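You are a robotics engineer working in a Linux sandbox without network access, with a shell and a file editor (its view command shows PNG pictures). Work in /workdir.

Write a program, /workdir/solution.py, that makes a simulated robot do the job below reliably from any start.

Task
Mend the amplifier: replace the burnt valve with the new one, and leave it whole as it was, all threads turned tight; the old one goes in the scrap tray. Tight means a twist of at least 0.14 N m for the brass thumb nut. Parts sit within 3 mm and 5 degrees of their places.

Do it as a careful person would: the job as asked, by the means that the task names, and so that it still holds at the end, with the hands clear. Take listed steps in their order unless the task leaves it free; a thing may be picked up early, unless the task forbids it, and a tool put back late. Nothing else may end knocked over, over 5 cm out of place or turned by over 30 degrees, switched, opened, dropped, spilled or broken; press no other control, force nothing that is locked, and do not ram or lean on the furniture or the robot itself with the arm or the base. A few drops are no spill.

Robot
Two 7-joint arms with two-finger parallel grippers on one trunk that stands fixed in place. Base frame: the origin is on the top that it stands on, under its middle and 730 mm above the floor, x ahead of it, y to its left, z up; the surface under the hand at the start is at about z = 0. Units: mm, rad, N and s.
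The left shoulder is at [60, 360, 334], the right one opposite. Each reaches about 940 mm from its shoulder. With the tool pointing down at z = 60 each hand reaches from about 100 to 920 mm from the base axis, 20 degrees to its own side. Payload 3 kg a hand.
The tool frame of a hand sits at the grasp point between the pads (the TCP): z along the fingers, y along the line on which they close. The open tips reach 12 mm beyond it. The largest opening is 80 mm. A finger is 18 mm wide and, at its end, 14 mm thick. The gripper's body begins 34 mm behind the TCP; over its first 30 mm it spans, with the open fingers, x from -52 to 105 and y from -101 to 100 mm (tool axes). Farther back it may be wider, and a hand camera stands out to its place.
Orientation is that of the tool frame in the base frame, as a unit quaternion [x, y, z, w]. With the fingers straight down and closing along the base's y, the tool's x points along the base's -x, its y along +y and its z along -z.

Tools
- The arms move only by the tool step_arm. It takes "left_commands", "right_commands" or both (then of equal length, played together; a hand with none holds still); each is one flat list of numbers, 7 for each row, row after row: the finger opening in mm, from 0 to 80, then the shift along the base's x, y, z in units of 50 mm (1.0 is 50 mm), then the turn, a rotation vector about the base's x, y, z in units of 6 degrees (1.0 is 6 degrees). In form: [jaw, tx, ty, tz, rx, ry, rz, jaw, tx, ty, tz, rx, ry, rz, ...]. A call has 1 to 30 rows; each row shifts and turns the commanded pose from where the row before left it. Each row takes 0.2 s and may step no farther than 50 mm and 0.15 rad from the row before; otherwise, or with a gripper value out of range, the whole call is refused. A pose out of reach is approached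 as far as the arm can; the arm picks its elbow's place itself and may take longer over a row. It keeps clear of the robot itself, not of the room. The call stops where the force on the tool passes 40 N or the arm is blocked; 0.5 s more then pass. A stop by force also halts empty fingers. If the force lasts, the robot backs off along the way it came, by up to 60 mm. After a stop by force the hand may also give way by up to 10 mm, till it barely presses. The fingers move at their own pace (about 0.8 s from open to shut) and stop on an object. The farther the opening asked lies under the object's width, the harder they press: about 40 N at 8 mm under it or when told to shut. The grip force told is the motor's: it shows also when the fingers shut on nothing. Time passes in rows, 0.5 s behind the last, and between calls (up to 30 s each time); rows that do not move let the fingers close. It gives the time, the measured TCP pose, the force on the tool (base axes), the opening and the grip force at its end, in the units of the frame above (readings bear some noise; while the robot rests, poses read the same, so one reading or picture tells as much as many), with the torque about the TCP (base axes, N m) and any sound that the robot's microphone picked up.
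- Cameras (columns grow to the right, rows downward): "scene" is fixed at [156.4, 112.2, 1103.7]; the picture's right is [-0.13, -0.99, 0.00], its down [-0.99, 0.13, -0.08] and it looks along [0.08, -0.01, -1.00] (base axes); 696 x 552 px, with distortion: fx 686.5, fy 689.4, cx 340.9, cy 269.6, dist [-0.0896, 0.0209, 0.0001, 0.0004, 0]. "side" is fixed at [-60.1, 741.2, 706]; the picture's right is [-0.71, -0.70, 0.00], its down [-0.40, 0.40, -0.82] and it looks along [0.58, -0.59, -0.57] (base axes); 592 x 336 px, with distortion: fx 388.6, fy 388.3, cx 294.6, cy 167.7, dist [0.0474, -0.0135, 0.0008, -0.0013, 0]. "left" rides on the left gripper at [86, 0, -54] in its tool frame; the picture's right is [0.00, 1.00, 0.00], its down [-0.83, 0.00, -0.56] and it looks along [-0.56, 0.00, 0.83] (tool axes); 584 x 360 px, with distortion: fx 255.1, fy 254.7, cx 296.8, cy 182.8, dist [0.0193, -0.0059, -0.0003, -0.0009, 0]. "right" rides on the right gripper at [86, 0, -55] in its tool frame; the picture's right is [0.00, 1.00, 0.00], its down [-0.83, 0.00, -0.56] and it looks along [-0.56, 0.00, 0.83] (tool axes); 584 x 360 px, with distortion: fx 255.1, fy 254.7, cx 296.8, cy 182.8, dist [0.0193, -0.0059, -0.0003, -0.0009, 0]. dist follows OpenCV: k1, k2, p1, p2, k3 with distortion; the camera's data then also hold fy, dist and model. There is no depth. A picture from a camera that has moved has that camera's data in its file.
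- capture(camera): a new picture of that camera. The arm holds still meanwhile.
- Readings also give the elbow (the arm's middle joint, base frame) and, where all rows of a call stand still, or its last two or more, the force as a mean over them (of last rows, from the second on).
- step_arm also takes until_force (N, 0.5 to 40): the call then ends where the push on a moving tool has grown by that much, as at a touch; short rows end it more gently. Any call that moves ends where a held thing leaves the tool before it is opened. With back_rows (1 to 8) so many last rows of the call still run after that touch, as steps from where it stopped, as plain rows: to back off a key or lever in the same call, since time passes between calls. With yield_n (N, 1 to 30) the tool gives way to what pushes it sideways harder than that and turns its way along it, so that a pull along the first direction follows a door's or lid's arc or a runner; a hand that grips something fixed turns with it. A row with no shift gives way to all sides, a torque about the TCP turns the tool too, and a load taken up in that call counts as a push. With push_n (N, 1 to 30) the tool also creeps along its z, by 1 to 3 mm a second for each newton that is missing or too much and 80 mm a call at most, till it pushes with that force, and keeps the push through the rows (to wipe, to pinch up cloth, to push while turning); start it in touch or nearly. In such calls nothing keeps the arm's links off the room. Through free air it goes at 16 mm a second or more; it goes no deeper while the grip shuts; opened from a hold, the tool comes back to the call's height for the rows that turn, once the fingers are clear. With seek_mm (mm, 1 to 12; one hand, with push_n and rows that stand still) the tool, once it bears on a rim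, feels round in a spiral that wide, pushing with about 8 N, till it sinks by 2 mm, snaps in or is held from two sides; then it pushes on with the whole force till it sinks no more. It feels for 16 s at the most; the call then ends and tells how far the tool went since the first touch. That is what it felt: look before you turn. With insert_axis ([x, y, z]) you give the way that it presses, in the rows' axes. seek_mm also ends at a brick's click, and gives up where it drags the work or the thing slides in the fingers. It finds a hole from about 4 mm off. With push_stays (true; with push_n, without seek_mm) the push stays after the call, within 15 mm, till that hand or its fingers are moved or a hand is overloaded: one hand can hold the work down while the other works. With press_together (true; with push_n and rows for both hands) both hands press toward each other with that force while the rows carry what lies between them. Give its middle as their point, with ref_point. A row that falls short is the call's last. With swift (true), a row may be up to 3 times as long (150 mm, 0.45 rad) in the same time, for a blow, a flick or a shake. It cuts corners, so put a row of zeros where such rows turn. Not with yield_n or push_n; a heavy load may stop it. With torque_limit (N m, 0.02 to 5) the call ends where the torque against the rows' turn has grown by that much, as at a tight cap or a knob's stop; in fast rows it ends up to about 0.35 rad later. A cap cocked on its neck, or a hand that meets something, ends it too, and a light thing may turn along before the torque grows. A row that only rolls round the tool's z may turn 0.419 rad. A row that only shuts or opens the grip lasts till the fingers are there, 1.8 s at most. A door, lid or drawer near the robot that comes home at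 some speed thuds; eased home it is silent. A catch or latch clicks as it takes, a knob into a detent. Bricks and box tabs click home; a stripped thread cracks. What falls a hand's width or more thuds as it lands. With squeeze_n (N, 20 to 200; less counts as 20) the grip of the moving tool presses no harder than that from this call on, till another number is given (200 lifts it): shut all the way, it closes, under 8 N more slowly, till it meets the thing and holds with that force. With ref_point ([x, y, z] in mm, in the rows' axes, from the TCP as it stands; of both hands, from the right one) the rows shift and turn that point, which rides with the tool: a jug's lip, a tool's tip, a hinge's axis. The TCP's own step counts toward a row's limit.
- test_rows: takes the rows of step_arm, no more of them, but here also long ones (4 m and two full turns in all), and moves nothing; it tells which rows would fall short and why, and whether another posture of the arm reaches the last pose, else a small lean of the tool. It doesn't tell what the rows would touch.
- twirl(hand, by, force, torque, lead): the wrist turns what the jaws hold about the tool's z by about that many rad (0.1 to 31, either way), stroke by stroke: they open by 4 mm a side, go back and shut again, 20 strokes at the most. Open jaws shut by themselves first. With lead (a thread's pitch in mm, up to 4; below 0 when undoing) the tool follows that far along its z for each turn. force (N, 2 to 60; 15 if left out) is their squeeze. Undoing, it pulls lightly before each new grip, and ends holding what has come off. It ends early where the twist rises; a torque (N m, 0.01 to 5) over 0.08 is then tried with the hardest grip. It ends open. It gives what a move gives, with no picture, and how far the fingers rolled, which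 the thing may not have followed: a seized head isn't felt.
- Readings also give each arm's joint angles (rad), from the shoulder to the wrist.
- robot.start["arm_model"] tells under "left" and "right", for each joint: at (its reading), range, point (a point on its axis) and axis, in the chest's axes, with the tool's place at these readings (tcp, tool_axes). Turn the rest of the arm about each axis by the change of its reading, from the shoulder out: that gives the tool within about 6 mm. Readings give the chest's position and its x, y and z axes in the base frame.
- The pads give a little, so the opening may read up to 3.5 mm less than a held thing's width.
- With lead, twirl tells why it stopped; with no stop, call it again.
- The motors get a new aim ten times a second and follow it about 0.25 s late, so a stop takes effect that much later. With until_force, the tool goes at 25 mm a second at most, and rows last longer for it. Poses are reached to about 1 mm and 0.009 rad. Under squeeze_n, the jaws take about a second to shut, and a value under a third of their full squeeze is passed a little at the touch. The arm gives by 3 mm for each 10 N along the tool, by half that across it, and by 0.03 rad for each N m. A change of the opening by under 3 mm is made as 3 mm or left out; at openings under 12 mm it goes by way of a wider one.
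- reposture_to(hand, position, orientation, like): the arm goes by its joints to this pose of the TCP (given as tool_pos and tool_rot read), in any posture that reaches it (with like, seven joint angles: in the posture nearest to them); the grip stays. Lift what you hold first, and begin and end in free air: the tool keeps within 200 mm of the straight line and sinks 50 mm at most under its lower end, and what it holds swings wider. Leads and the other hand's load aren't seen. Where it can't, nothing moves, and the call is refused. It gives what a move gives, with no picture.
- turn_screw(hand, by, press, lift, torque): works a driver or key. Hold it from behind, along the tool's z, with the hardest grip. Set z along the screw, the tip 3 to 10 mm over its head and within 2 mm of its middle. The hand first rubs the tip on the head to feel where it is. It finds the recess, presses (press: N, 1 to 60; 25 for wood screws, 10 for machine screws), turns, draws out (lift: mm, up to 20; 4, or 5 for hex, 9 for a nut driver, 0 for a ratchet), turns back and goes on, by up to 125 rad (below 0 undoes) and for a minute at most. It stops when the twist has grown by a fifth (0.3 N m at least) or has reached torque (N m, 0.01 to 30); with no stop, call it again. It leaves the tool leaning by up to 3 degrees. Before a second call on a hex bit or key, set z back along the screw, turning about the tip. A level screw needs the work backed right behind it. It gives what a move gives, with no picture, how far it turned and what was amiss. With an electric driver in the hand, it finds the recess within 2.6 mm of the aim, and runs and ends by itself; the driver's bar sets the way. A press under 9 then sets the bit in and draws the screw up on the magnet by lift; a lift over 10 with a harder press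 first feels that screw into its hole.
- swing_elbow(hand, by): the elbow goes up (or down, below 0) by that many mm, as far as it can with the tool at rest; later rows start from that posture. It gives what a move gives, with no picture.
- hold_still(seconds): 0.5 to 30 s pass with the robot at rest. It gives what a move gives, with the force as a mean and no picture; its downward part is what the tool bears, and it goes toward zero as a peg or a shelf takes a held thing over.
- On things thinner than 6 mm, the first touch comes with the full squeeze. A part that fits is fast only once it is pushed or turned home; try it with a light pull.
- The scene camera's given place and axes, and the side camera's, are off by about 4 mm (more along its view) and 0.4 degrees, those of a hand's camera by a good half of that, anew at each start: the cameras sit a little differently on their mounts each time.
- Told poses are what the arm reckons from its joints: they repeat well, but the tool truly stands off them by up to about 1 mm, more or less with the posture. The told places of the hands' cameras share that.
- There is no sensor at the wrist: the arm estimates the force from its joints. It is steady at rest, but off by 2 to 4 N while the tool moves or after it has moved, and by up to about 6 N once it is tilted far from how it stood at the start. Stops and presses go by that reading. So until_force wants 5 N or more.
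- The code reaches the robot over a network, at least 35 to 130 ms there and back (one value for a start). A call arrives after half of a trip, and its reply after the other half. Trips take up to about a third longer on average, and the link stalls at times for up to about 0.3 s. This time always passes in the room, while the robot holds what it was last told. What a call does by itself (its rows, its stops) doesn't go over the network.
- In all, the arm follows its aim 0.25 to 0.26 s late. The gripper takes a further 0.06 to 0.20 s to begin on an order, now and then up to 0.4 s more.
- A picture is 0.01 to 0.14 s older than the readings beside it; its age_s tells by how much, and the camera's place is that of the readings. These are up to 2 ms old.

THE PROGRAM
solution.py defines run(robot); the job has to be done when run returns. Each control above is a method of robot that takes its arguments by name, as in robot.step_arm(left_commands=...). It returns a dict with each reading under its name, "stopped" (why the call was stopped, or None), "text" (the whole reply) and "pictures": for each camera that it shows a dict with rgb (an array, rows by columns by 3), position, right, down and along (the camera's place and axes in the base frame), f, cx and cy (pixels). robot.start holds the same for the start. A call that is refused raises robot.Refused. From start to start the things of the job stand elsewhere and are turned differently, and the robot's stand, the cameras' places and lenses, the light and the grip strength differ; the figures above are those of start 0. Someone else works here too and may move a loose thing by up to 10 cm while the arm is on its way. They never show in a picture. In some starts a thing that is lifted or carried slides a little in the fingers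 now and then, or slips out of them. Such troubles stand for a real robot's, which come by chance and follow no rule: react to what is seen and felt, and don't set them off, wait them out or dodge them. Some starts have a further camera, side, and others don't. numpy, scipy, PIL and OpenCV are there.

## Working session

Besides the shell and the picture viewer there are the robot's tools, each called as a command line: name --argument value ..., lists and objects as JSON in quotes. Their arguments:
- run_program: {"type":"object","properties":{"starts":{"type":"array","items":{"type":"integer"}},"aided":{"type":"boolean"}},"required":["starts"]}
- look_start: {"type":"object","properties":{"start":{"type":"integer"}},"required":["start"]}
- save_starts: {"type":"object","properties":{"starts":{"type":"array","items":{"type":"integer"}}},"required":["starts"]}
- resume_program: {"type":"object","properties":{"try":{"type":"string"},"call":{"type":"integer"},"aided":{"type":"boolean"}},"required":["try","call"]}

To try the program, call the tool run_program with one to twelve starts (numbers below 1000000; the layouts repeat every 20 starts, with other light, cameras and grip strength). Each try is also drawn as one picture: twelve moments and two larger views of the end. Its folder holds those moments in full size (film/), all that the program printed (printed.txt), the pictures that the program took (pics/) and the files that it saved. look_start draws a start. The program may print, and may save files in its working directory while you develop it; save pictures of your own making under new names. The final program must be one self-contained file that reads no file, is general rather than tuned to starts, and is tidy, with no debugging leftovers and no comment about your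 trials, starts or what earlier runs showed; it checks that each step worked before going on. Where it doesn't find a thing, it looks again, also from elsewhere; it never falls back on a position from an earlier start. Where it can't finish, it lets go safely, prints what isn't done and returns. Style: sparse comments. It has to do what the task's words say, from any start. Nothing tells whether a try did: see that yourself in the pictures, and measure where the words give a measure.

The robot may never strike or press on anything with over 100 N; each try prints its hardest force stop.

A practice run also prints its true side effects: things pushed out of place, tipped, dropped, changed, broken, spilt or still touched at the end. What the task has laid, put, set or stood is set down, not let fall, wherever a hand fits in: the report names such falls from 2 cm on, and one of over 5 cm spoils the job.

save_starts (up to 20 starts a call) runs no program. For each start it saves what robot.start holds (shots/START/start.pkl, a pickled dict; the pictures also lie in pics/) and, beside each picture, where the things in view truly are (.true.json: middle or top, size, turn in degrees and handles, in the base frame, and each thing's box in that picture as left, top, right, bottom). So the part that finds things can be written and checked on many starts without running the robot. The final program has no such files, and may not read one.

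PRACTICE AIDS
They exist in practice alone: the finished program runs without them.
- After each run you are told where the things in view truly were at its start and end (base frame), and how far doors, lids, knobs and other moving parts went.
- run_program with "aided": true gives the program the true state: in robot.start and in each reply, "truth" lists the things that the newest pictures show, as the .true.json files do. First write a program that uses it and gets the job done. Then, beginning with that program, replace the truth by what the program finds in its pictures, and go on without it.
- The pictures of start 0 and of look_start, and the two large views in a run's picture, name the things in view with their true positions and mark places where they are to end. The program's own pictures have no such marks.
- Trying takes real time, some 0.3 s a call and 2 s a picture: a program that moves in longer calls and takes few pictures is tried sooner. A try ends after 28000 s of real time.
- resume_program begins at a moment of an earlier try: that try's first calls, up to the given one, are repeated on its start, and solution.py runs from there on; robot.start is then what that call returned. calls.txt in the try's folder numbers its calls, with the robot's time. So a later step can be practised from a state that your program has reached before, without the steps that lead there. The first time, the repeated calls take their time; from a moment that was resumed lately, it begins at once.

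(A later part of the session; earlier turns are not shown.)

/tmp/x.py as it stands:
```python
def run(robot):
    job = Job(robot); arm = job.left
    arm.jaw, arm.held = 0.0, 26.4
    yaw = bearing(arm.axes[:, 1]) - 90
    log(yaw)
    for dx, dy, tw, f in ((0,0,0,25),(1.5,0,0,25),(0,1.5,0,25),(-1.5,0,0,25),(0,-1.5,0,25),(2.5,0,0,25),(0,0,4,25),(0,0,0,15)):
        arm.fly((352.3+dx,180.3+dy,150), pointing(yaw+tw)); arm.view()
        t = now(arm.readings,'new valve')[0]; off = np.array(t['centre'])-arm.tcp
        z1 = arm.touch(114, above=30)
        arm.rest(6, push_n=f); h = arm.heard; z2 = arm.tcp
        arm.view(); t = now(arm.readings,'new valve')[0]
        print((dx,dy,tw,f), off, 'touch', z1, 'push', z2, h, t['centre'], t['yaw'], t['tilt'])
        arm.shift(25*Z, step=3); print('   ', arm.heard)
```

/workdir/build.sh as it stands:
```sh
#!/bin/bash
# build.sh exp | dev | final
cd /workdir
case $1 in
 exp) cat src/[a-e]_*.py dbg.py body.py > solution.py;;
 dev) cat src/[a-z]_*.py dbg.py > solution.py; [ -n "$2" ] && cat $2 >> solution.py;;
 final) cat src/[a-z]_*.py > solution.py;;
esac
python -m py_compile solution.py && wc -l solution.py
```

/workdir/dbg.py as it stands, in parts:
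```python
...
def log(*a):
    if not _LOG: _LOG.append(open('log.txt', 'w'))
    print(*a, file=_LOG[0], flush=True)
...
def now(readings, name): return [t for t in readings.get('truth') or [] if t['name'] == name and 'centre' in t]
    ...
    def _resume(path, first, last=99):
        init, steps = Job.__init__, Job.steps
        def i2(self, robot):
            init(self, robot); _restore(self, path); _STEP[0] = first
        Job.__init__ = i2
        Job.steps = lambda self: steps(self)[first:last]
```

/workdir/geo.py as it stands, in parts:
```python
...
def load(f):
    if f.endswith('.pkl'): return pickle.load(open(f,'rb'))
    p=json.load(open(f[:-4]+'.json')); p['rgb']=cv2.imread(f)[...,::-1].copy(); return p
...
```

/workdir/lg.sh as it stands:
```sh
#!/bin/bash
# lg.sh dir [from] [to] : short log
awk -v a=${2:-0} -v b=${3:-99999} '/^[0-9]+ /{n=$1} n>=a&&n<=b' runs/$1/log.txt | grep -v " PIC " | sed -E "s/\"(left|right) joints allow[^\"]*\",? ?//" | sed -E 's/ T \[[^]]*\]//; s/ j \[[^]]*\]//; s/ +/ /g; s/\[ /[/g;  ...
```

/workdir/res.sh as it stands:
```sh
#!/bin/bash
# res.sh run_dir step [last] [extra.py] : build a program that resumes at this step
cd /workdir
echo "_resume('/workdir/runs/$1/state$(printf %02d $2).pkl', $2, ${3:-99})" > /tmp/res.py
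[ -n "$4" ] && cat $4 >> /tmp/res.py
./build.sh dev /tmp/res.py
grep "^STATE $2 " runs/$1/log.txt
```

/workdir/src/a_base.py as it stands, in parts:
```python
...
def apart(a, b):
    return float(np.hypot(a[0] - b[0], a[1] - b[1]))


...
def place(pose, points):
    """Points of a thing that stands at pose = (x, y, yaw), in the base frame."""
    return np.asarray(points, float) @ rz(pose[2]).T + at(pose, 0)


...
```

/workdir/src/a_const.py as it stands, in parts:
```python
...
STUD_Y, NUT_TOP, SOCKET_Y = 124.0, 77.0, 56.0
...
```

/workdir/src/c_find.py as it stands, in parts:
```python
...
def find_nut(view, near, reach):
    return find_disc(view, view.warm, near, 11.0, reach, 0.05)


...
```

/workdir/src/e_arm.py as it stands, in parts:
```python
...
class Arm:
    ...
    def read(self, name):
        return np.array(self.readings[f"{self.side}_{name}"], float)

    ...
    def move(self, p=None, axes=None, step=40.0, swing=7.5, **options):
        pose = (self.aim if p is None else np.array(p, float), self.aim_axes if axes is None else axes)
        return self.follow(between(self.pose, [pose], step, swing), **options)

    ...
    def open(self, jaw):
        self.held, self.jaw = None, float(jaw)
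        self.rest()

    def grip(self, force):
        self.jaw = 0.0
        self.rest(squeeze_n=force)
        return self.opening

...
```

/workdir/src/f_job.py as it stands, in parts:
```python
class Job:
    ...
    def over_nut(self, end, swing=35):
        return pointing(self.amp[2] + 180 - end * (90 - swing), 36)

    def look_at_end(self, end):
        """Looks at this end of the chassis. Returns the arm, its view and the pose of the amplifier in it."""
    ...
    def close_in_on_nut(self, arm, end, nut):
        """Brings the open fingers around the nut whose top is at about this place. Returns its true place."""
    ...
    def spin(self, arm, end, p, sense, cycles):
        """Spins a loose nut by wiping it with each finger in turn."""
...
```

```bash
cd /workdir && grep STATE runs/032_start3/log.txt | tr '\n' ' '; echo; W=150 ./lg.sh 032_start3 335 440 | grep -v "stroke/open\|stroke/grip\|spin/open"
```

```text
STATE 0 call 0 STATE 1 call 10 STATE 2 call 77 STATE 3 call 139 STATE 4 call 155 STATE 5 call 172 STATE 6 call 192 STATE 7 call 267 STATE 8 call 296 STATE 9 call 318 STATE 10 call 341 STATE 11 call 433 
335 490.7 l attempt/put_on_cage at [353.2 24.1 188.6] F [0.3 -2.1 -3.4] op 11.9 42.7 
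336 491.8 l put_on_cage/g/touch {'until_force': 5.5} at [353.4 23.2 185.7] F [-0.9 -1.7 -1.7] op 11.9 43.0 ['stop 3 : the force on the tool changed by
337 492.5 l put_on_cage/g/touch at [353.2 23.3 185.7] F [-1.9 -0.8 0.2] op 11.9 43.1 
338 493.3 l put_on_cage/g/touch at [353.1 23.6 185.7] F [-1.8 -1.1 -2.5] op 11.9 42.5 
 = touch 185.7 <- []
339 498.1 l put_on_cage/g/seek {'push_n': 5, 'seek_mm': 4, 'insert_axis': [0, 0, -1]} at [352.6 25.9 170.7] F [-1.1 -0.8 -1.] op 11.9 42.1 ['the left 
 = seek 170.7 <- []
340 499.3 l attempt/put_on_cage/open at [352.6 25.7 170.7] F [-0.4 -0.6 0.6] op 39.9 0.2 
341 500.2 l attempt/put_on_cage at [352.7 25.7 221.1] F [0.9 -0.1 -0.2] op 39.9 0.3 
STATE 10 call 341
342 501.4 l look_at_end/travel/fly at [352.5 26. 266.2] F [-1.4 -0.9 -0.8] op 31.8 0.0 
343 503.6 l look_at_end/travel/fly at [353.7 -100.7 266.3] F [0.2 0.2 0.4] op 31.8 0.1 
344 504.4 l look_at_end/travel/fly at [352.3 -100.2 229.9] F [-2.4 0.2 1.4] op 31.8 0.0 
 TRUTH [('valve cage', [353.0, 25.0, 117.0], -90.0, 0)]
 = fit_chassis [354.04 25.79 0.14] <- ['[353.11 23.89 0.02]']
 = find_nut None <- ['[354.52 -97.55 80.]']
 = find_nut [384.52 -106.02 74.] <- ['[385.5 -107. 74.]']
346 505.6 l put_on_nut/close_in_on_nut/fly at [384.3 -106.8 119.1] F [-2.2 0.7 1.] op 27.6 0.2 
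 = find_nut [384.24 -106.89 74.] <- ['[384.52 -106.02 74.]']
348 506.5 l put_on_nut/close_in_on_nut/fly at [384.3 -106.5 95.3] F [-1.2 -0.9 -0.8] op 27.6 0.1 
 = find_nut [384.66 -106.52 74.] <- ['[384.24 -106.89 74.]']
350 507.3 l put_on_nut/close_in_on_nut/fly at [385.7 -106.3 94.4] F [-1. -0.7 -0.2] op 27.6 0.1 
351 508.6 l put_on_nut/close_in_on_nut/approach {'until_force': 9} at [384.9 -106.8 78.1] F [0.7 0.3 -0.4] op 27.6 0.0 
352 509.7 l put_on_nut/take/grip {'squeeze_n': 25} at [384.5 -106.9 78.1] F [-0.4 0.7 2.9] op 20.6 24.6 
353 510.9 l attempt/put_on_nut/start_nut at [384.5 -106.9 102.3] F [-0.4 1.7 -0.6] op 20.6 24.6 
354 511.6 l put_on_nut/start_nut/fly at [355. -97.5 102.3] F [1.1 -0.2 0.2] op 20.6 24.9 
 TRUTH [('brass thumb nutR', [354.0, -99.0, 91.0], 148.0, 0)]
 = find_nut [355.57 -97.12 98.8] <- ['[355. -97.5 98.8]']
356 512.5 l attempt/put_on_nut/start_nut at [354.1 -97.7 100.3] F [-0.8 1.4 0.1] op 20.6 23.9 
357 513.3 l start_nut/g/touch at [354.2 -97.7 97.1] F [-1.1 1.3 0.7] op 20.6 24.5 
358 514.8 l start_nut/g/touch {'until_force': 5.5} at [353.4 -97.7 86.] F [-0.9 0. 0.7] op 20.6 24.7 ['stop 4 : the force on the tool changed by as mu
 = touch 86.0 <- []
359 516.1 l attempt/put_on_nut/start_nut at [353.7 -97.9 86.] F [-0.3 1.4 4.] op 20.6 24.3 
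360 516.9 l g/comes_up/grip {'squeeze_n': 25} at [353.7 -97.9 86.] F [-1. 2.7 4.8] op 20.6 24.5 
361 517.6 l start_nut/g/comes_up at [353.7 -97.9 86.] F [-0.9 -0.2 -2.] op 20.6 24.1 
362 518.4 l start_nut/g/comes_up at [353.6 -98. 86.] F [-1.4 1.9 4.1] op 20.6 24.4 
 = comes_up False <- []
363 519.4 l put_on_nut/start_nut/open at [353.8 -98. 84.] F [-1.4 -0.1 1.1] op 31.8 0.1 
364 520.7 l put_on_nut/run_nut_down/spin at [354.5 -97.4 84.3] F [-0.6 -0.1 -0.8] op 31.8 0.0 
366 527.6 l put_on_nut/run_nut_down/spin at [354.3 -97.7 83.8] F [-2.4 1.7 0.3] op 23.4 0.1 
367 528.4 l put_on_nut/run_nut_down/spin at [354.3 -97.7 83.8] F [-2.4 1.7 0.2] op 23.4 0.5 
369 535.1 l put_on_nut/run_nut_down/spin at [354.4 -97. 83.4] F [-0.6 0.6 -1.3] op 23.4 0.0 
370 535.9 l put_on_nut/run_nut_down/spin at [354.3 -98. 82.4] F [-0.7 0.5 -1.2] op 23.4 0.2 
372 542.7 l put_on_nut/run_nut_down/spin at [354. -97. 82.7] F [-0.3 -1.4 0.6] op 23.4 0.0 
373 543.5 l put_on_nut/run_nut_down/spin at [354. -97.1 81.2] F [0.1 -1.7 0.9] op 23.4 0.0 
375 550.4 l put_on_nut/run_nut_down/spin at [354.1 -96.8 81.1] F [0.9 1.5 0.8] op 23.4 0.2 
376 551.1 l put_on_nut/run_nut_down/spin at [354. -96.9 81.] F [0.7 1.3 0.8] op 23.4 0.2 
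378 557.9 l put_on_nut/run_nut_down/spin at [353.9 -97.4 80.8] F [-2. 0.4 -0.6] op 23.4 0.1 
379 558.8 l put_on_nut/run_nut_down/spin at [354.1 -97.2 79.9] F [-2.2 0.4 -1.5] op 23.4 0.1 
381 565.5 l put_on_nut/run_nut_down/spin at [354.2 -97.1 80.7] F [0.3 0.8 -0.2] op 23.4 0.0 
382 566.3 l put_on_nut/run_nut_down/spin at [354. -97.5 80.7] F [-0.1 0.9 -0.3] op 23.4 0.0 
384 573.0 l put_on_nut/run_nut_down/spin at [353.5 -97.3 80.4] F [0.6 1.7 0.3] op 23.4 0.0 
385 574.0 l put_on_nut/run_nut_down/open at [353.5 -97.3 80.3] F [0.7 1.6 0.5] op 31.5 0.1 
386 574.7 l put_on_nut/run_nut_down/stroke at [354. -96.8 80.1] F [-0.2 -0.4 2.4] op 31.5 0.1 
388 577.8 l put_on_nut/run_nut_down/stroke at [354.4 -97.4 80.1] F [2.3 -1.3 -0.2] op 20.6 42.5 
390 580.4 l put_on_nut/run_nut_down/stroke at [352.8 -97.3 79.8] F [0.1 -0.9 -1.3] op 31.8 0.1 
392 583.5 l put_on_nut/run_nut_down/stroke at [353.9 -97.7 80.7] F [2.1 1. 0.9] op 20.6 42.9 
394 585.6 l run_nut_down/g/feel_nut at [353.4 -97.3 102.4] F [-2.2 -0.3 -0.9] op 31.5 0.0 
395 586.8 l run_nut_down/g/feel_nut at [353.5 -97.3 102.6] F [-2. -0.2 -1.] op 0.0 33.8 
396 587.7 l run_nut_down/g/feel_nut {'squeeze_n': 25} at [353.5 -97.3 102.6] F [-2.2 -0.1 -0.9] op 0.0 33.7 
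397 588.5 l feel_nut/g/touch at [353.2 -97.3 100.5] F [-1.3 0.1 -0.6] op 0.0 32.9 
398 589.8 l feel_nut/g/touch {'until_force': 5.5} at [353.8 -97.3 92.4] F [-2.2 1.1 0.4] op 0.0 33.2 ['stop 3 : the force on the tool changed by as mu
 = touch 92.4 <- []
399 590.5 l run_nut_down/g/feel_nut at [353.9 -97.3 92.4] F [-2.1 1.8 2.4] op 0.0 33.4 
400 591.3 l run_nut_down/g/feel_nut at [353.7 -96.5 101.7] F [-1.2 0.3 -1.] op 0.0 33.3 
401 592.5 l g/feel_nut/open at [353.6 -96.5 101.7] F [-1.2 0.7 -1.2] op 31.8 0.0 
402 593.2 l g/feel_nut/fly at [353.6 -96.5 101.7] F [-1.1 0.5 -0.9] op 31.8 0.0 
 = feel_nut 92.4 <- ['[354.52 -97.55 77.]']
403 594.6 l put_on_nut/run_nut_down/approach {'until_force': 9} at [353.9 -97.2 80.8] F [0.1 0.5 1.4] op 31.8 0.1 
404 595.6 l put_on_nut/run_nut_down/stroke at [353.6 -97.3 80.3] F [-0.5 1. -0.9] op 31.8 0.1 
406 598.7 l put_on_nut/run_nut_down/stroke at [354.2 -97.6 80.3] F [-0.9 -0.3 0.3] op 20.6 42.6 
408 601.0 l put_on_nut/run_nut_down/stroke at [353.9 -97.5 80.2] F [-0.7 0.2 -0.2] op 31.8 0.1 
410 604.4 l put_on_nut/run_nut_down/stroke at [354.6 -97.6 80.2] F [2.1 -1. -1.8] op 20.6 43.1 
412 606.8 l put_on_nut/run_nut_down/stroke at [353.3 -97.6 80.] F [-0.9 -0.1 -0.2] op 31.5 0.1 
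414 609.9 l put_on_nut/run_nut_down/stroke at [354.3 -97.4 80.5] F [-0.1 -1.4 -0.1] op 20.6 43.0 
416 612.2 l put_on_nut/run_nut_down/stroke at [353.6 -97.4 80.1] F [-1.4 -0.1 0.1] op 31.5 0.1 
418 615.6 l put_on_nut/run_nut_down/stroke at [354.3 -97.7 80.3] F [-1.3 -1.3 0.1] op 20.6 43.1 
420 618.1 l put_on_nut/run_nut_down/stroke at [353.6 -97.5 80.9] F [0. 0.3 -1.2] op 31.8 0.0 
422 621.6 l put_on_nut/run_nut_down/stroke at [354.5 -97.3 80.7] F [2.4 -1.1 2.8] op 20.6 43.5 
424 624.1 l put_on_nut/run_nut_down/stroke at [353.9 -97.8 80.8] F [-0.5 1.2 -1.3] op 31.8 0.1 
426 627.2 l put_on_nut/run_nut_down/stroke at [354.5 -97.7 80.5] F [0.7 0.8 1.9] op 20.6 42.9 
428 629.7 l put_on_nut/run_nut_down/stroke at [354.3 -97.7 80.5] F [-0.4 0.5 -1.9] op 31.8 0.0 
430 632.9 l put_on_nut/run_nut_down/stroke at [354.4 -97.6 80.6] F [1.5 -0.2 0.9] op 20.6 42.8 
432 635.0 l attempt/put_on_nut/run_nut_down at [354.1 -97.6 80.4] F [-0.4 1.9 0.4] op 31.5 0.1 
433 635.7 l attempt/put_on_nut/run_nut_down at [354. -96.9 120.5] F [-0.6 0.9 0.1] op 31.5 0.0 
STATE 11 call 433
434 637.1 l park/travel/fly at [354.6 -97.4 266.5] F [-0.9 1.7 -0.5] op 79.8 0.0 
435 639.7 l park/travel/fly at [416.8 132.4 333.1] F [0.1 0.2 -0.6] op 79.8 0.1 
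436 642.8 l park/travel/fly at [479.6 359.2 399.4] F [-2.2 0.5 1.6] op 79.8 0.1 
437 644.6 l use/park/fly at [379.6 544.2 440.2] F [-0.9 -0.3 0.9] op 79.8 0.0 
438 647.1 r look_at_end/travel/fly at [366.5 -185.1 351.6] F [0.8 0.4 -0.3] op 31.8 0.0 
439 649.9 r look_at_end/travel/fly at [353.6 148.6 265.6] F [0.9 1. 2.6] op 31.8 0.1 
440 650.6 r look_at_end/travel/fly at [353. 148.5 229.5] F [0.4 1.1 2.5] op 31.8 0.1 
```

```bash
cd /workdir && W=130 ./lg.sh 032_start3 440 540 | grep "TRUTH\|= f\|= t\|= s\|stroke at" | awk 'NR<16 || NR%4==0'; grep "^44[5-9] " runs/032_start17/log.txt | cut -c1-200; grep "TRUTH" runs/032_start17/log.txt | tail -5 | cut -c1-330;  grep "TRUTH" runs/032_start14/log.txt | tail -4 | cut -c1-300
```

```text
 TRUTH [('valve cage', [350.0, 27.0, 117.0], -91.0, 0), ('new valve', [351.0, 84.0, 88.0], -91.0, 0), ('output valve', [350.0, 28.
 = fit_chassis [352.34 25.17 -1.33] <- ['[353.11 23.89 0.02]']
 = find_nut None <- ['[355.26 148.41 80.]']
 = find_nut [386.95 158.36 74.] <- ['[385.5 155. 74.]']
 = find_nut [387.09 158.7 74.] <- ['[386.95 158.36 74.]']
 = find_nut [387.35 158.89 74.] <- ['[387.09 158.7 74.]']
 TRUTH [('brass thumb nutL', [354.0, 150.0, 91.0], -145.0, 1)]
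 = find_nut [356.78 147.15 98.5] <- ['[355.6 148. 98.5]']
 = touch 85.7 <- []
484 722.8 r put_on_nut/run_nut_down/stroke at [355.1 149.7 80.7] F [0. 2.2 1.8] op 31.5 0.2 
486 726.1 r put_on_nut/run_nut_down/stroke at [354.6 147.7 80.8] F [-4. -3.2 4.8] op 20.6 42.6 
488 728.9 r put_on_nut/run_nut_down/stroke at [355.4 149.6 80.9] F [1.9 4.6 -0.3] op 31.5 0.0 
490 732.0 r put_on_nut/run_nut_down/stroke at [354.3 148.7 81.1] F [-3.7 -0.1 7.2] op 20.6 43.0 
 = touch 92.1 <- []
 = feel_nut 92.1 <- ['[355.26 148.41 77.]']
502 744.6 r put_on_nut/run_nut_down/stroke at [354.8 149.9 80.4] F [-0.5 2.5 2.6] op 31.8 0.1 
510 756.1 r put_on_nut/run_nut_down/stroke at [354.8 149.8 79.9] F [0.5 3.3 3.7] op 31.5 0.1 
518 768.5 r put_on_nut/run_nut_down/stroke at [354.6 149.8 80.4] F [-0.5 2.6 2.5] op 31.5 0.1 
526 781.0 r put_on_nut/run_nut_down/stroke at [354.7 149.2 80.8] F [1.4 3.6 2.1] op 31.1 0.1 
445 667.3 l park/travel/fly   at [352.7   3.9 266.3] F [ 0.7 -2.8 -0.7] T [ 0.05 -0.03  0.07] op 80.0 0.1 j [-0.49 -0.49  1.5   2.31 -0.11  1.1  -1.18] 
446 669.9 l park/travel/fly   at [416.9 181.8 333.6] F [ 0.8 -2.  -0.5] T [ 0.04 -0.07 -0.07] op 80.0 0.1 j [-0.35 -0.62  0.73  2.51  0.44  1.16 -0.99] 
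447 672.2 l park/travel/fly   at [479.9 360.  399.7] F [ 1.3 -2.5 -0.8] T [-0.04  0.11  0.  ] op 80.0 0.0 j [-0.8  -0.57  0.67  2.33  0.36  1.3  -0.31] 
448 674.4 l use/park/fly   at [380.2 644.1 439.6] F [ 1.9 -1.8  0.4] T [0.2  0.1  0.03] op 80.0 0.1 j [-1.02 -0.43  0.25  2.22  0.11  1.34 -0.83] 
449 677.5 r look_at_end/travel/fly   at [ 367.3 -136.2  352. ] F [-2.5 -0.3  2.3] T [ 0.26 -0.23 -0.1 ] op 32.1 0.0 j [ 0.24 -0.57  0.35  2.54  0.2   1.15 -0.64] 
   TRUTH [('new valve', [353.0, 181.0, 87.0], -87.0, 1)]
   TRUTH [('valve shield', [353.0, 181.0, 98.0], -90.0, 0)]
   TRUTH [('valve cage', [243.0, -140.0, 67.0], -90.0, 0)]
   TRUTH [('valve cage', [353.0, 125.0, 117.0], -90.0, 0)]
   TRUTH [('brass thumb nutR', [353.0, 2.0, 91.0], -83.0, 0)]
   TRUTH [('valve cage', [353.0, 75.0, 117.0], -90.0, 0)]
   TRUTH [('valve cage', [353.0, 74.0, 117.0], -90.0, 0), ('brass thumb nutR', [354.0, -47.0, 91.0], 118.0, 0)]
   TRUTH [('valve cage', [351.0, 75.0, 117.0], -91.0, 0), ('new valve', [352.0, 132.0, 88.0], -89.0, 0), ('output valve', [351.0, 76.0, 93.0], -91.0, 0), ('rectifier valve', [350.0, 20.0, 90.0], -91.0, 0), ('valve shield', [352.0, 132.0, 98.0], -91.0, 0), ('brass thumb nutL', [383.0, 206.0, 67.0], -
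   TRUTH [('brass thumb nutL', [354.0, 201.0, 91.0], -76.0, 0)]
```

```bash
cd /workdir && echo "_PEEK=True" > /tmp/x.py && ./res.sh 032_start3 10 11 /tmp/x.py; sed -n 339,343p runs/032_start3/calls.txt
```

```text
1307 solution.py
STATE 10 call 341
339 498.1 s step_arm
340 499.3 s step_arm
341 500.2 s step_arm
342 501.4 s step_arm
343 503.6 s step_arm
```

```bash
cd /workdir && for r in 032_start3 032_start14 032_start17; do echo $r; grep "stroke  *at\|stroke/grip\|stroke/open" runs/$r/log.txt | sed -E 's/.* ([lr]) ([a-z_/]*) .* T \[ *([^]]*)\] op ([0-9.]*).*/\1 \2 \3 \4/' | awk '{ if ($2 ~ /grip/) {g=$5; n=1} else if (n==1) {s=$5; n=2} else if (n==2) {printf "%s%s %.2f/%.2f/%.2f  ", $1, ($2 ~ /x/), g, s, $5; n=0} }'; echo; done
```

```text
032_start3
r0 -0.22/-0.17/-0.17  r0 -0.28/-0.18/-0.17  l0 -0.15/-0.01/-0.19  l0 -0.16/-0.16/-0.17  l0 -0.16/0.10/-0.22  l0 -0.11/-0.11/-0.26  l0 -0.38/0.12/-0.10  l0 -0.03/0.02/-0.14  l0 -0.25/0.01/-0.23  l0 -0.34/-0.09/-0.22  l0 -0.03/0.08/-0.23  l0 -0.16/0.02/-0.13  l0 -0.40/0.08/-0.15  r0 -0.20/-0.13/-0.33  r0 -0.41/0.08/-0.25  r0 -0.35/-0.03/-0.21  r0 -0.39/0.19/-0.17  r0 -0.22/0.20/-0.18  r0 -0.22/0.01/-0.31  r0 -0.15/0.03/-0.20  r0 -0.10/0.07/-0.16  r0 -0.44/0.15/-0.13  
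032_start14
r0 -0.11/-0.28/-0.25  r0 -0.03/-0.19/-0.32  l0 0.05/-0.04/-0.06  l0 0.06/0.04/0.01  l0 -0.20/0.49/0.13  l0 -0.07/0.41/0.20  l0 -0.05/0.50/0.21  l0 -0.14/0.32/0.01  l0 -0.17/0.37/0.05  l0 -0.08/0.24/0.05  l0 0.08/0.32/-0.03  l0 0.11/0.22/0.03  l0 0.00/0.42/0.17  r0 0.07/0.30/0.00  r0 -0.36/0.18/-0.08  r0 0.05/0.21/-0.01  r0 -0.12/0.18/0.01  r0 -0.33/0.18/-0.08  r0 -0.23/0.39/0.01  r0 0.07/0.11/-0.05  r0 0.07/0.26/0.04  r0 0.15/0.30/0.14  
032_start17
r0 0.25/0.12/0.04  r0 0.06/0.12/0.13  l0 -0.12/-0.22/-0.18  l0 0.08/0.12/-0.02  l0 0.09/0.19/0.05  l0 0.02/0.18/-0.01  l0 -0.07/0.14/0.04  l0 -0.23/0.10/0.14  l0 -0.03/0.22/0.08  l0 -0.12/0.23/0.18  l0 0.12/0.20/0.05  l0 -0.05/0.32/0.22  l0 -0.09/0.48/-0.03  
```

resume_program --try "032_start3" --call 341 --aided true

```text
start 3: the program ran to its end; ended at 645 s after 112 calls; force stops 0; side effects: none; picture: runs/033_start3/film.png
truly, at the start (base frame, mm): valve cage middle [352.0, 25.0, 117.0], turned -90.0 degrees; new valve middle [390.0, 294.0, 25.0], turned 89.0 degrees; output valve middle [352.0, 25.0, 93.0], turned -90.0 degrees; rectifier valve middle [353.0, -31.0, 90.0], turned -90.0 degrees; valve shield middle [352.0, 81.0, 98.0], turned -90.0 degrees; brass thumb nut middle [352.0, 149.0, 70.0], turned -90.0 degrees; brass thumb nut middle [353.0, -99.0, 70.0], turned -90.0 degrees; scrap tray top [440.0, -265.0, 14.0], turned -90.0 degrees; leaflet middle [604.0, 25.0, 143.0], turned -90.0 degrees; scrap tray middle [440.0, -265.0, 24.0], turned -90.0 degrees; amplifier chassis middle [385.0, 25.0, 66.0], turned -90.0 degrees; blue job board middle [440.0, 25.0, 13.0], turned -90.0 degrees
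truly, at the end (base frame, mm): valve cage middle [349.0, 28.0, 117.0], turned -92.0 degrees; new valve middle [351.0, 85.0, 88.0], turned -92.0 degrees; output valve middle [349.0, 29.0, 93.0], turned -92.0 degrees; rectifier valve middle [347.0, -27.0, 90.0], turned -92.0 degrees; valve shield middle [351.0, 85.0, 98.0], turned -91.0 degrees; brass thumb nut middle [386.0, 161.0, 67.0], turned -147.0 degrees; brass thumb nut middle [345.0, -95.0, 70.0], turned 98.0 degrees; burnt valve middle [434.0, -269.0, 28.0], turned -153.0 degrees; scrap tray top [440.0, -265.0, 14.0], turned -90.0 degrees
```

```bash
cd /workdir && python - <<'E'
from dev import *
import re
L=open('runs/033_start3/log.txt').read().split('\n')
last=''
for f in sorted(glob.glob('runs/033_start3/p*.pkl')):
    v=pickle.load(open(f,'rb')); t={x['name']+('' if 'nut' not in x['name'] else str(int(x['centre'][1]>25))):x for x in v['truth'] if 'centre' in x}
    n=t.get('brass thumb nut0'); c=t.get('valve cage')
    print(f[-24:-4], n and (n['centre'],n['yaw']), c and (c['centre'],c['yaw']))
E
grep "stroke  *at" runs/033_start3/log.txt | cut -c1-130 | awk 'NR%2==0' | sed 's/.*at//'
```

```text
/p0345_l_look_at_end ([383.0, -108.0, 67.0], 148.0) ([353.0, 25.0, 117.0], -90.0)
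47_l_close_in_on_nut ([383.0, -108.0, 67.0], 148.0) ([353.0, 25.0, 117.0], -90.0)
49_l_close_in_on_nut ([383.0, -108.0, 67.0], 148.0) ([353.0, 25.0, 117.0], -90.0)
t3/p0355_l_start_nut ([354.0, -98.0, 91.0], 147.0) ([353.0, 25.0, 117.0], -90.0)
p0367_l_run_nut_down ([353.0, -99.0, 74.0], 48.0) ([353.0, 25.0, 117.0], -90.0)
p0371_l_run_nut_down ([353.0, -99.0, 73.0], -35.0) ([353.0, 25.0, 117.0], -90.0)
p0375_l_run_nut_down ([353.0, -99.0, 72.0], -120.0) ([353.0, 25.0, 117.0], -90.0)
p0379_l_run_nut_down ([353.0, -99.0, 71.0], 150.0) ([353.0, 25.0, 117.0], -90.0)
p0383_l_run_nut_down ([353.0, -99.0, 70.0], 139.0) ([353.0, 25.0, 117.0], -90.0)
p0387_l_run_nut_down ([353.0, -99.0, 70.0], 125.0) ([353.0, 25.0, 117.0], -90.0)
p0391_l_run_nut_down ([353.0, -99.0, 70.0], 124.0) ([353.0, 25.0, 117.0], -90.0)
p0397_l_run_nut_down ([353.0, -99.0, 70.0], 106.0) ([353.0, 25.0, 117.0], -90.0)
p0402_l_run_nut_down ([353.0, -99.0, 70.0], 103.0) ([353.0, 25.0, 117.0], -90.0)
p0417_l_run_nut_down ([353.0, -99.0, 70.0], 103.0) ([353.0, 25.0, 117.0], -90.0)
p0422_l_run_nut_down ([353.0, -99.0, 70.0], 102.0) ([353.0, 25.0, 117.0], -90.0)
p0427_l_run_nut_down ([353.0, -99.0, 70.0], 102.0) ([353.0, 25.0, 117.0], -90.0)
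p0432_l_run_nut_down ([353.0, -99.0, 70.0], 101.0) ([353.0, 25.0, 117.0], -90.0)
p0437_l_run_nut_down ([353.0, -99.0, 70.0], 101.0) ([353.0, 25.0, 117.0], -90.0)
p0442_l_run_nut_down ([353.0, -99.0, 70.0], 100.0) ([353.0, 25.0, 117.0], -90.0)
p0447_l_run_nut_down ([353.0, -99.0, 70.0], 100.0) ([353.0, 25.0, 117.0], -90.0)
 [354.6 -97.3  80.2] F [ 0.4 -1.2 -1.1] T [ 0.01 -0.12  0.04] op 20.6 42.9 j [ 0.35
 [354.7 -97.4  80.2] F [ 2.8 -0.2 -1. ] T [ 0.   -0.36 -0.07] op 20.6 43.2 j [ 0.35
 [354.5 -97.5  80.9] F [-1.   0.7  1.6] T [-0.07 -0.05 -0.23] op 20.6 43.2 j [ 0.37
 [354.3 -97.5  80.7] F [ 3.6  0.7 -0.7] T [ 0.07 -0.07  0.05] op 20.6 43.0 j [ 0.36
 [354.5 -97.4  80.9] F [ 2.6 -1.4 -0.9] T [ 0.2  -0.08 -0.03] op 20.6 42.8 j [ 0.36
 [354.5 -97.5  80.9] F [ 1.4 -1.2  0.3] T [ 0.06 -0.19  0.  ] op 20.6 43.1 j [ 0.36
 [355.  -96.9  80.5] F [ 2.9  0.2 -0.3] T [-0.04 -0.1  -0.02] op 20.6 42.6 j [ 0.37
 [354.5 -97.2  80.8] F [ 1.8 -1.2  0.4] T [ 0.09 -0.15  0.04] op 20.6 43.1 j [ 0.36
 [354.8 -97.2  80.5] F [ 2.7 -1.4  0. ] T [ 0.1  -0.16 -0.01] op 20.6 42.4 j [ 0.36
```

```bash
cd /workdir && cat > /tmp/x.py <<'E'
def run(robot):
    job = Job(robot); end = 1
    arm, view, amp = job.look_at_end(end)
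    nut = job.close_in_on_nut(arm, end, find_nut(view, place(amp, (0, end * STUD_Y, NUT_TOP)), 5))
    p = nut + 3.5 * Z
    def yaw():
        arm.view(); return [t['yaw'] for t in now(arm.readings, 'brass thumb nut') if apart(t['centre'], p) < 10]
    def stroke(sense, force):
        first, last = (20, 50) if sense * end > 0 else (50, 20)
        arm.move(p, job.over_nut(end, first)); arm.grip(force)
        arm.move(p, job.over_nut(end, last), swing=4); h = arm.heard; a = arm.read('torque')[2]; g = arm.read('grip_force')
        arm.open(32); return f"{a - arm.read('torque')[2]:.2f} {g:.0f}N {yaw()} {h}"
    job.spin(arm, end, p, -1, 6); print('spin', yaw()); arm.open(32)
    for force in (20, 30, 40, 200):
        print(force, [stroke(-1, force) for _ in range(4)])
    for force in (20, 30, 40, 200):
        print('undo', force, [stroke(1, force) for _ in range(2)])
    job.spin(arm, end, p, -1, 6); print('spin', yaw()); job.spin(arm, end, p, -1, 6); print('spin', yaw()); arm.open(32)
    print(40, [stroke(-1, 40) for _ in range(4)])
_resume('/workdir/runs/032_start' + S + '/state01.pkl', 1)
E
sed -i "s/' + S + '/3/" /tmp/x.py; ./build.sh dev /tmp/x.py; for r in 0 3 5 9 14 17; do grep -m1 "'squeeze_n': 60" runs/032_start$r/log.txt | sed 's/.*op//; s/j .*//'; grep -m1 "'squeeze_n': 40" runs/032_start$r/log.txt | sed 's/.*op//; s/j .*//'; done | tr '\n' '|'
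```

```text
1325 solution.py
 11.8 39.7 | 21.0 40.2 | 11.5 43.2 | 20.6 43.2 | 11.8 34.4 | 20.8 34.0 | 11.7 38.3 | 20.7 38.7 | 11.8 37.3 | 20.8 37.8 | 11.8 45.6 | 20.9 36.0 |
```

resume_program --try "032_start3" --call 10 --aided true

```text
start 3: the program ran to its end; ended at 221 s after 166 calls; force stops 0; side effects: none; picture: runs/034_start3/film.png
truly, at the start (base frame, mm): valve cage middle [352.0, 25.0, 117.0], turned -90.0 degrees; new valve middle [390.0, 294.0, 25.0], turned 89.0 degrees; output valve middle [352.0, 25.0, 93.0], turned -90.0 degrees; rectifier valve middle [353.0, -31.0, 90.0], turned -90.0 degrees; valve shield middle [352.0, 81.0, 98.0], turned -90.0 degrees; brass thumb nut middle [352.0, 149.0, 70.0], turned -90.0 degrees; brass thumb nut middle [353.0, -99.0, 70.0], turned -90.0 degrees; scrap tray top [440.0, -265.0, 14.0], turned -90.0 degrees; leaflet middle [604.0, 25.0, 143.0], turned -90.0 degrees; scrap tray middle [440.0, -265.0, 24.0], turned -90.0 degrees; amplifier chassis middle [385.0, 25.0, 66.0], turned -90.0 degrees; blue job board middle [440.0, 25.0, 13.0], turned -90.0 degrees
truly, at the end (base frame, mm): valve cage middle [353.0, 25.0, 117.0], turned -90.0 degrees; new valve middle [390.0, 294.0, 25.0], turned 89.0 degrees; output valve middle [353.0, 25.0, 93.0], turned -90.0 degrees; rectifier valve middle [353.0, -31.0, 90.0], turned -90.0 degrees; valve shield middle [353.0, 81.0, 98.0], turned -90.0 degrees; brass thumb nut middle [353.0, 149.0, 70.0], turned -127.0 degrees; brass thumb nut middle [353.0, -99.0, 70.0], turned -90.0 degrees; burnt valve middle [353.0, 81.0, 87.0], turned -90.0 degrees; scrap tray top [440.0, -265.0, 14.0], turned -90.0 degrees; amplifier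 chassis middle [386.0, 25.0, 66.0], turned -90.0 degrees; blue job board middle [440.0, 25.0, 13.0], turned -90.0 degrees; leaflet middle [604.0, 25.0, 143.0], turned -90.0 degrees; scrap tray middle [440.0, -265.0, 24.0], turned -90.0 degrees
spin [-106.0]
20 ['0.09 21N [-111.0] ', '0.10 21N [-111.0] ', '0.08 21N [-112.0] ', '0.08 21N [-113.0] ']
30 ['0.12 27N [-114.0] ', '0.12 28N [-116.0] ', '0.16 28N [-117.0] ', '0.21 28N [-118.0] ']
40 ['0.38 43N [-124.0] ', '0.28 43N [-126.0] ', '0.14 43N [-128.0] ', '0.23 43N [-129.0] ']
200 ['0.17 43N [-129.0] ', '0.18 43N [-130.0] ', '0.22 42N [-130.0] ', '0.21 43N [-131.0] ']
undo 20 ['-0.15 17N [-131.0] ', '-0.04 16N [-130.0] ']
undo 30 ['-0.13 25N [-130.0] ', '-0.04 25N [-129.0] ']
undo 40 ['-0.18 44N [-104.0] ', '0.02 43N [-74.0] ']
undo 200 ['-0.01 43N [-45.0] ', '-0.06 43N [-15.0] ']
spin [-105.0]
spin [-110.0]
40 ['0.37 43N [-124.0] ', '0.21 43N [-126.0] ', '0.25 43N [-126.0] ', '0.17 43N [-127.0] ']
```

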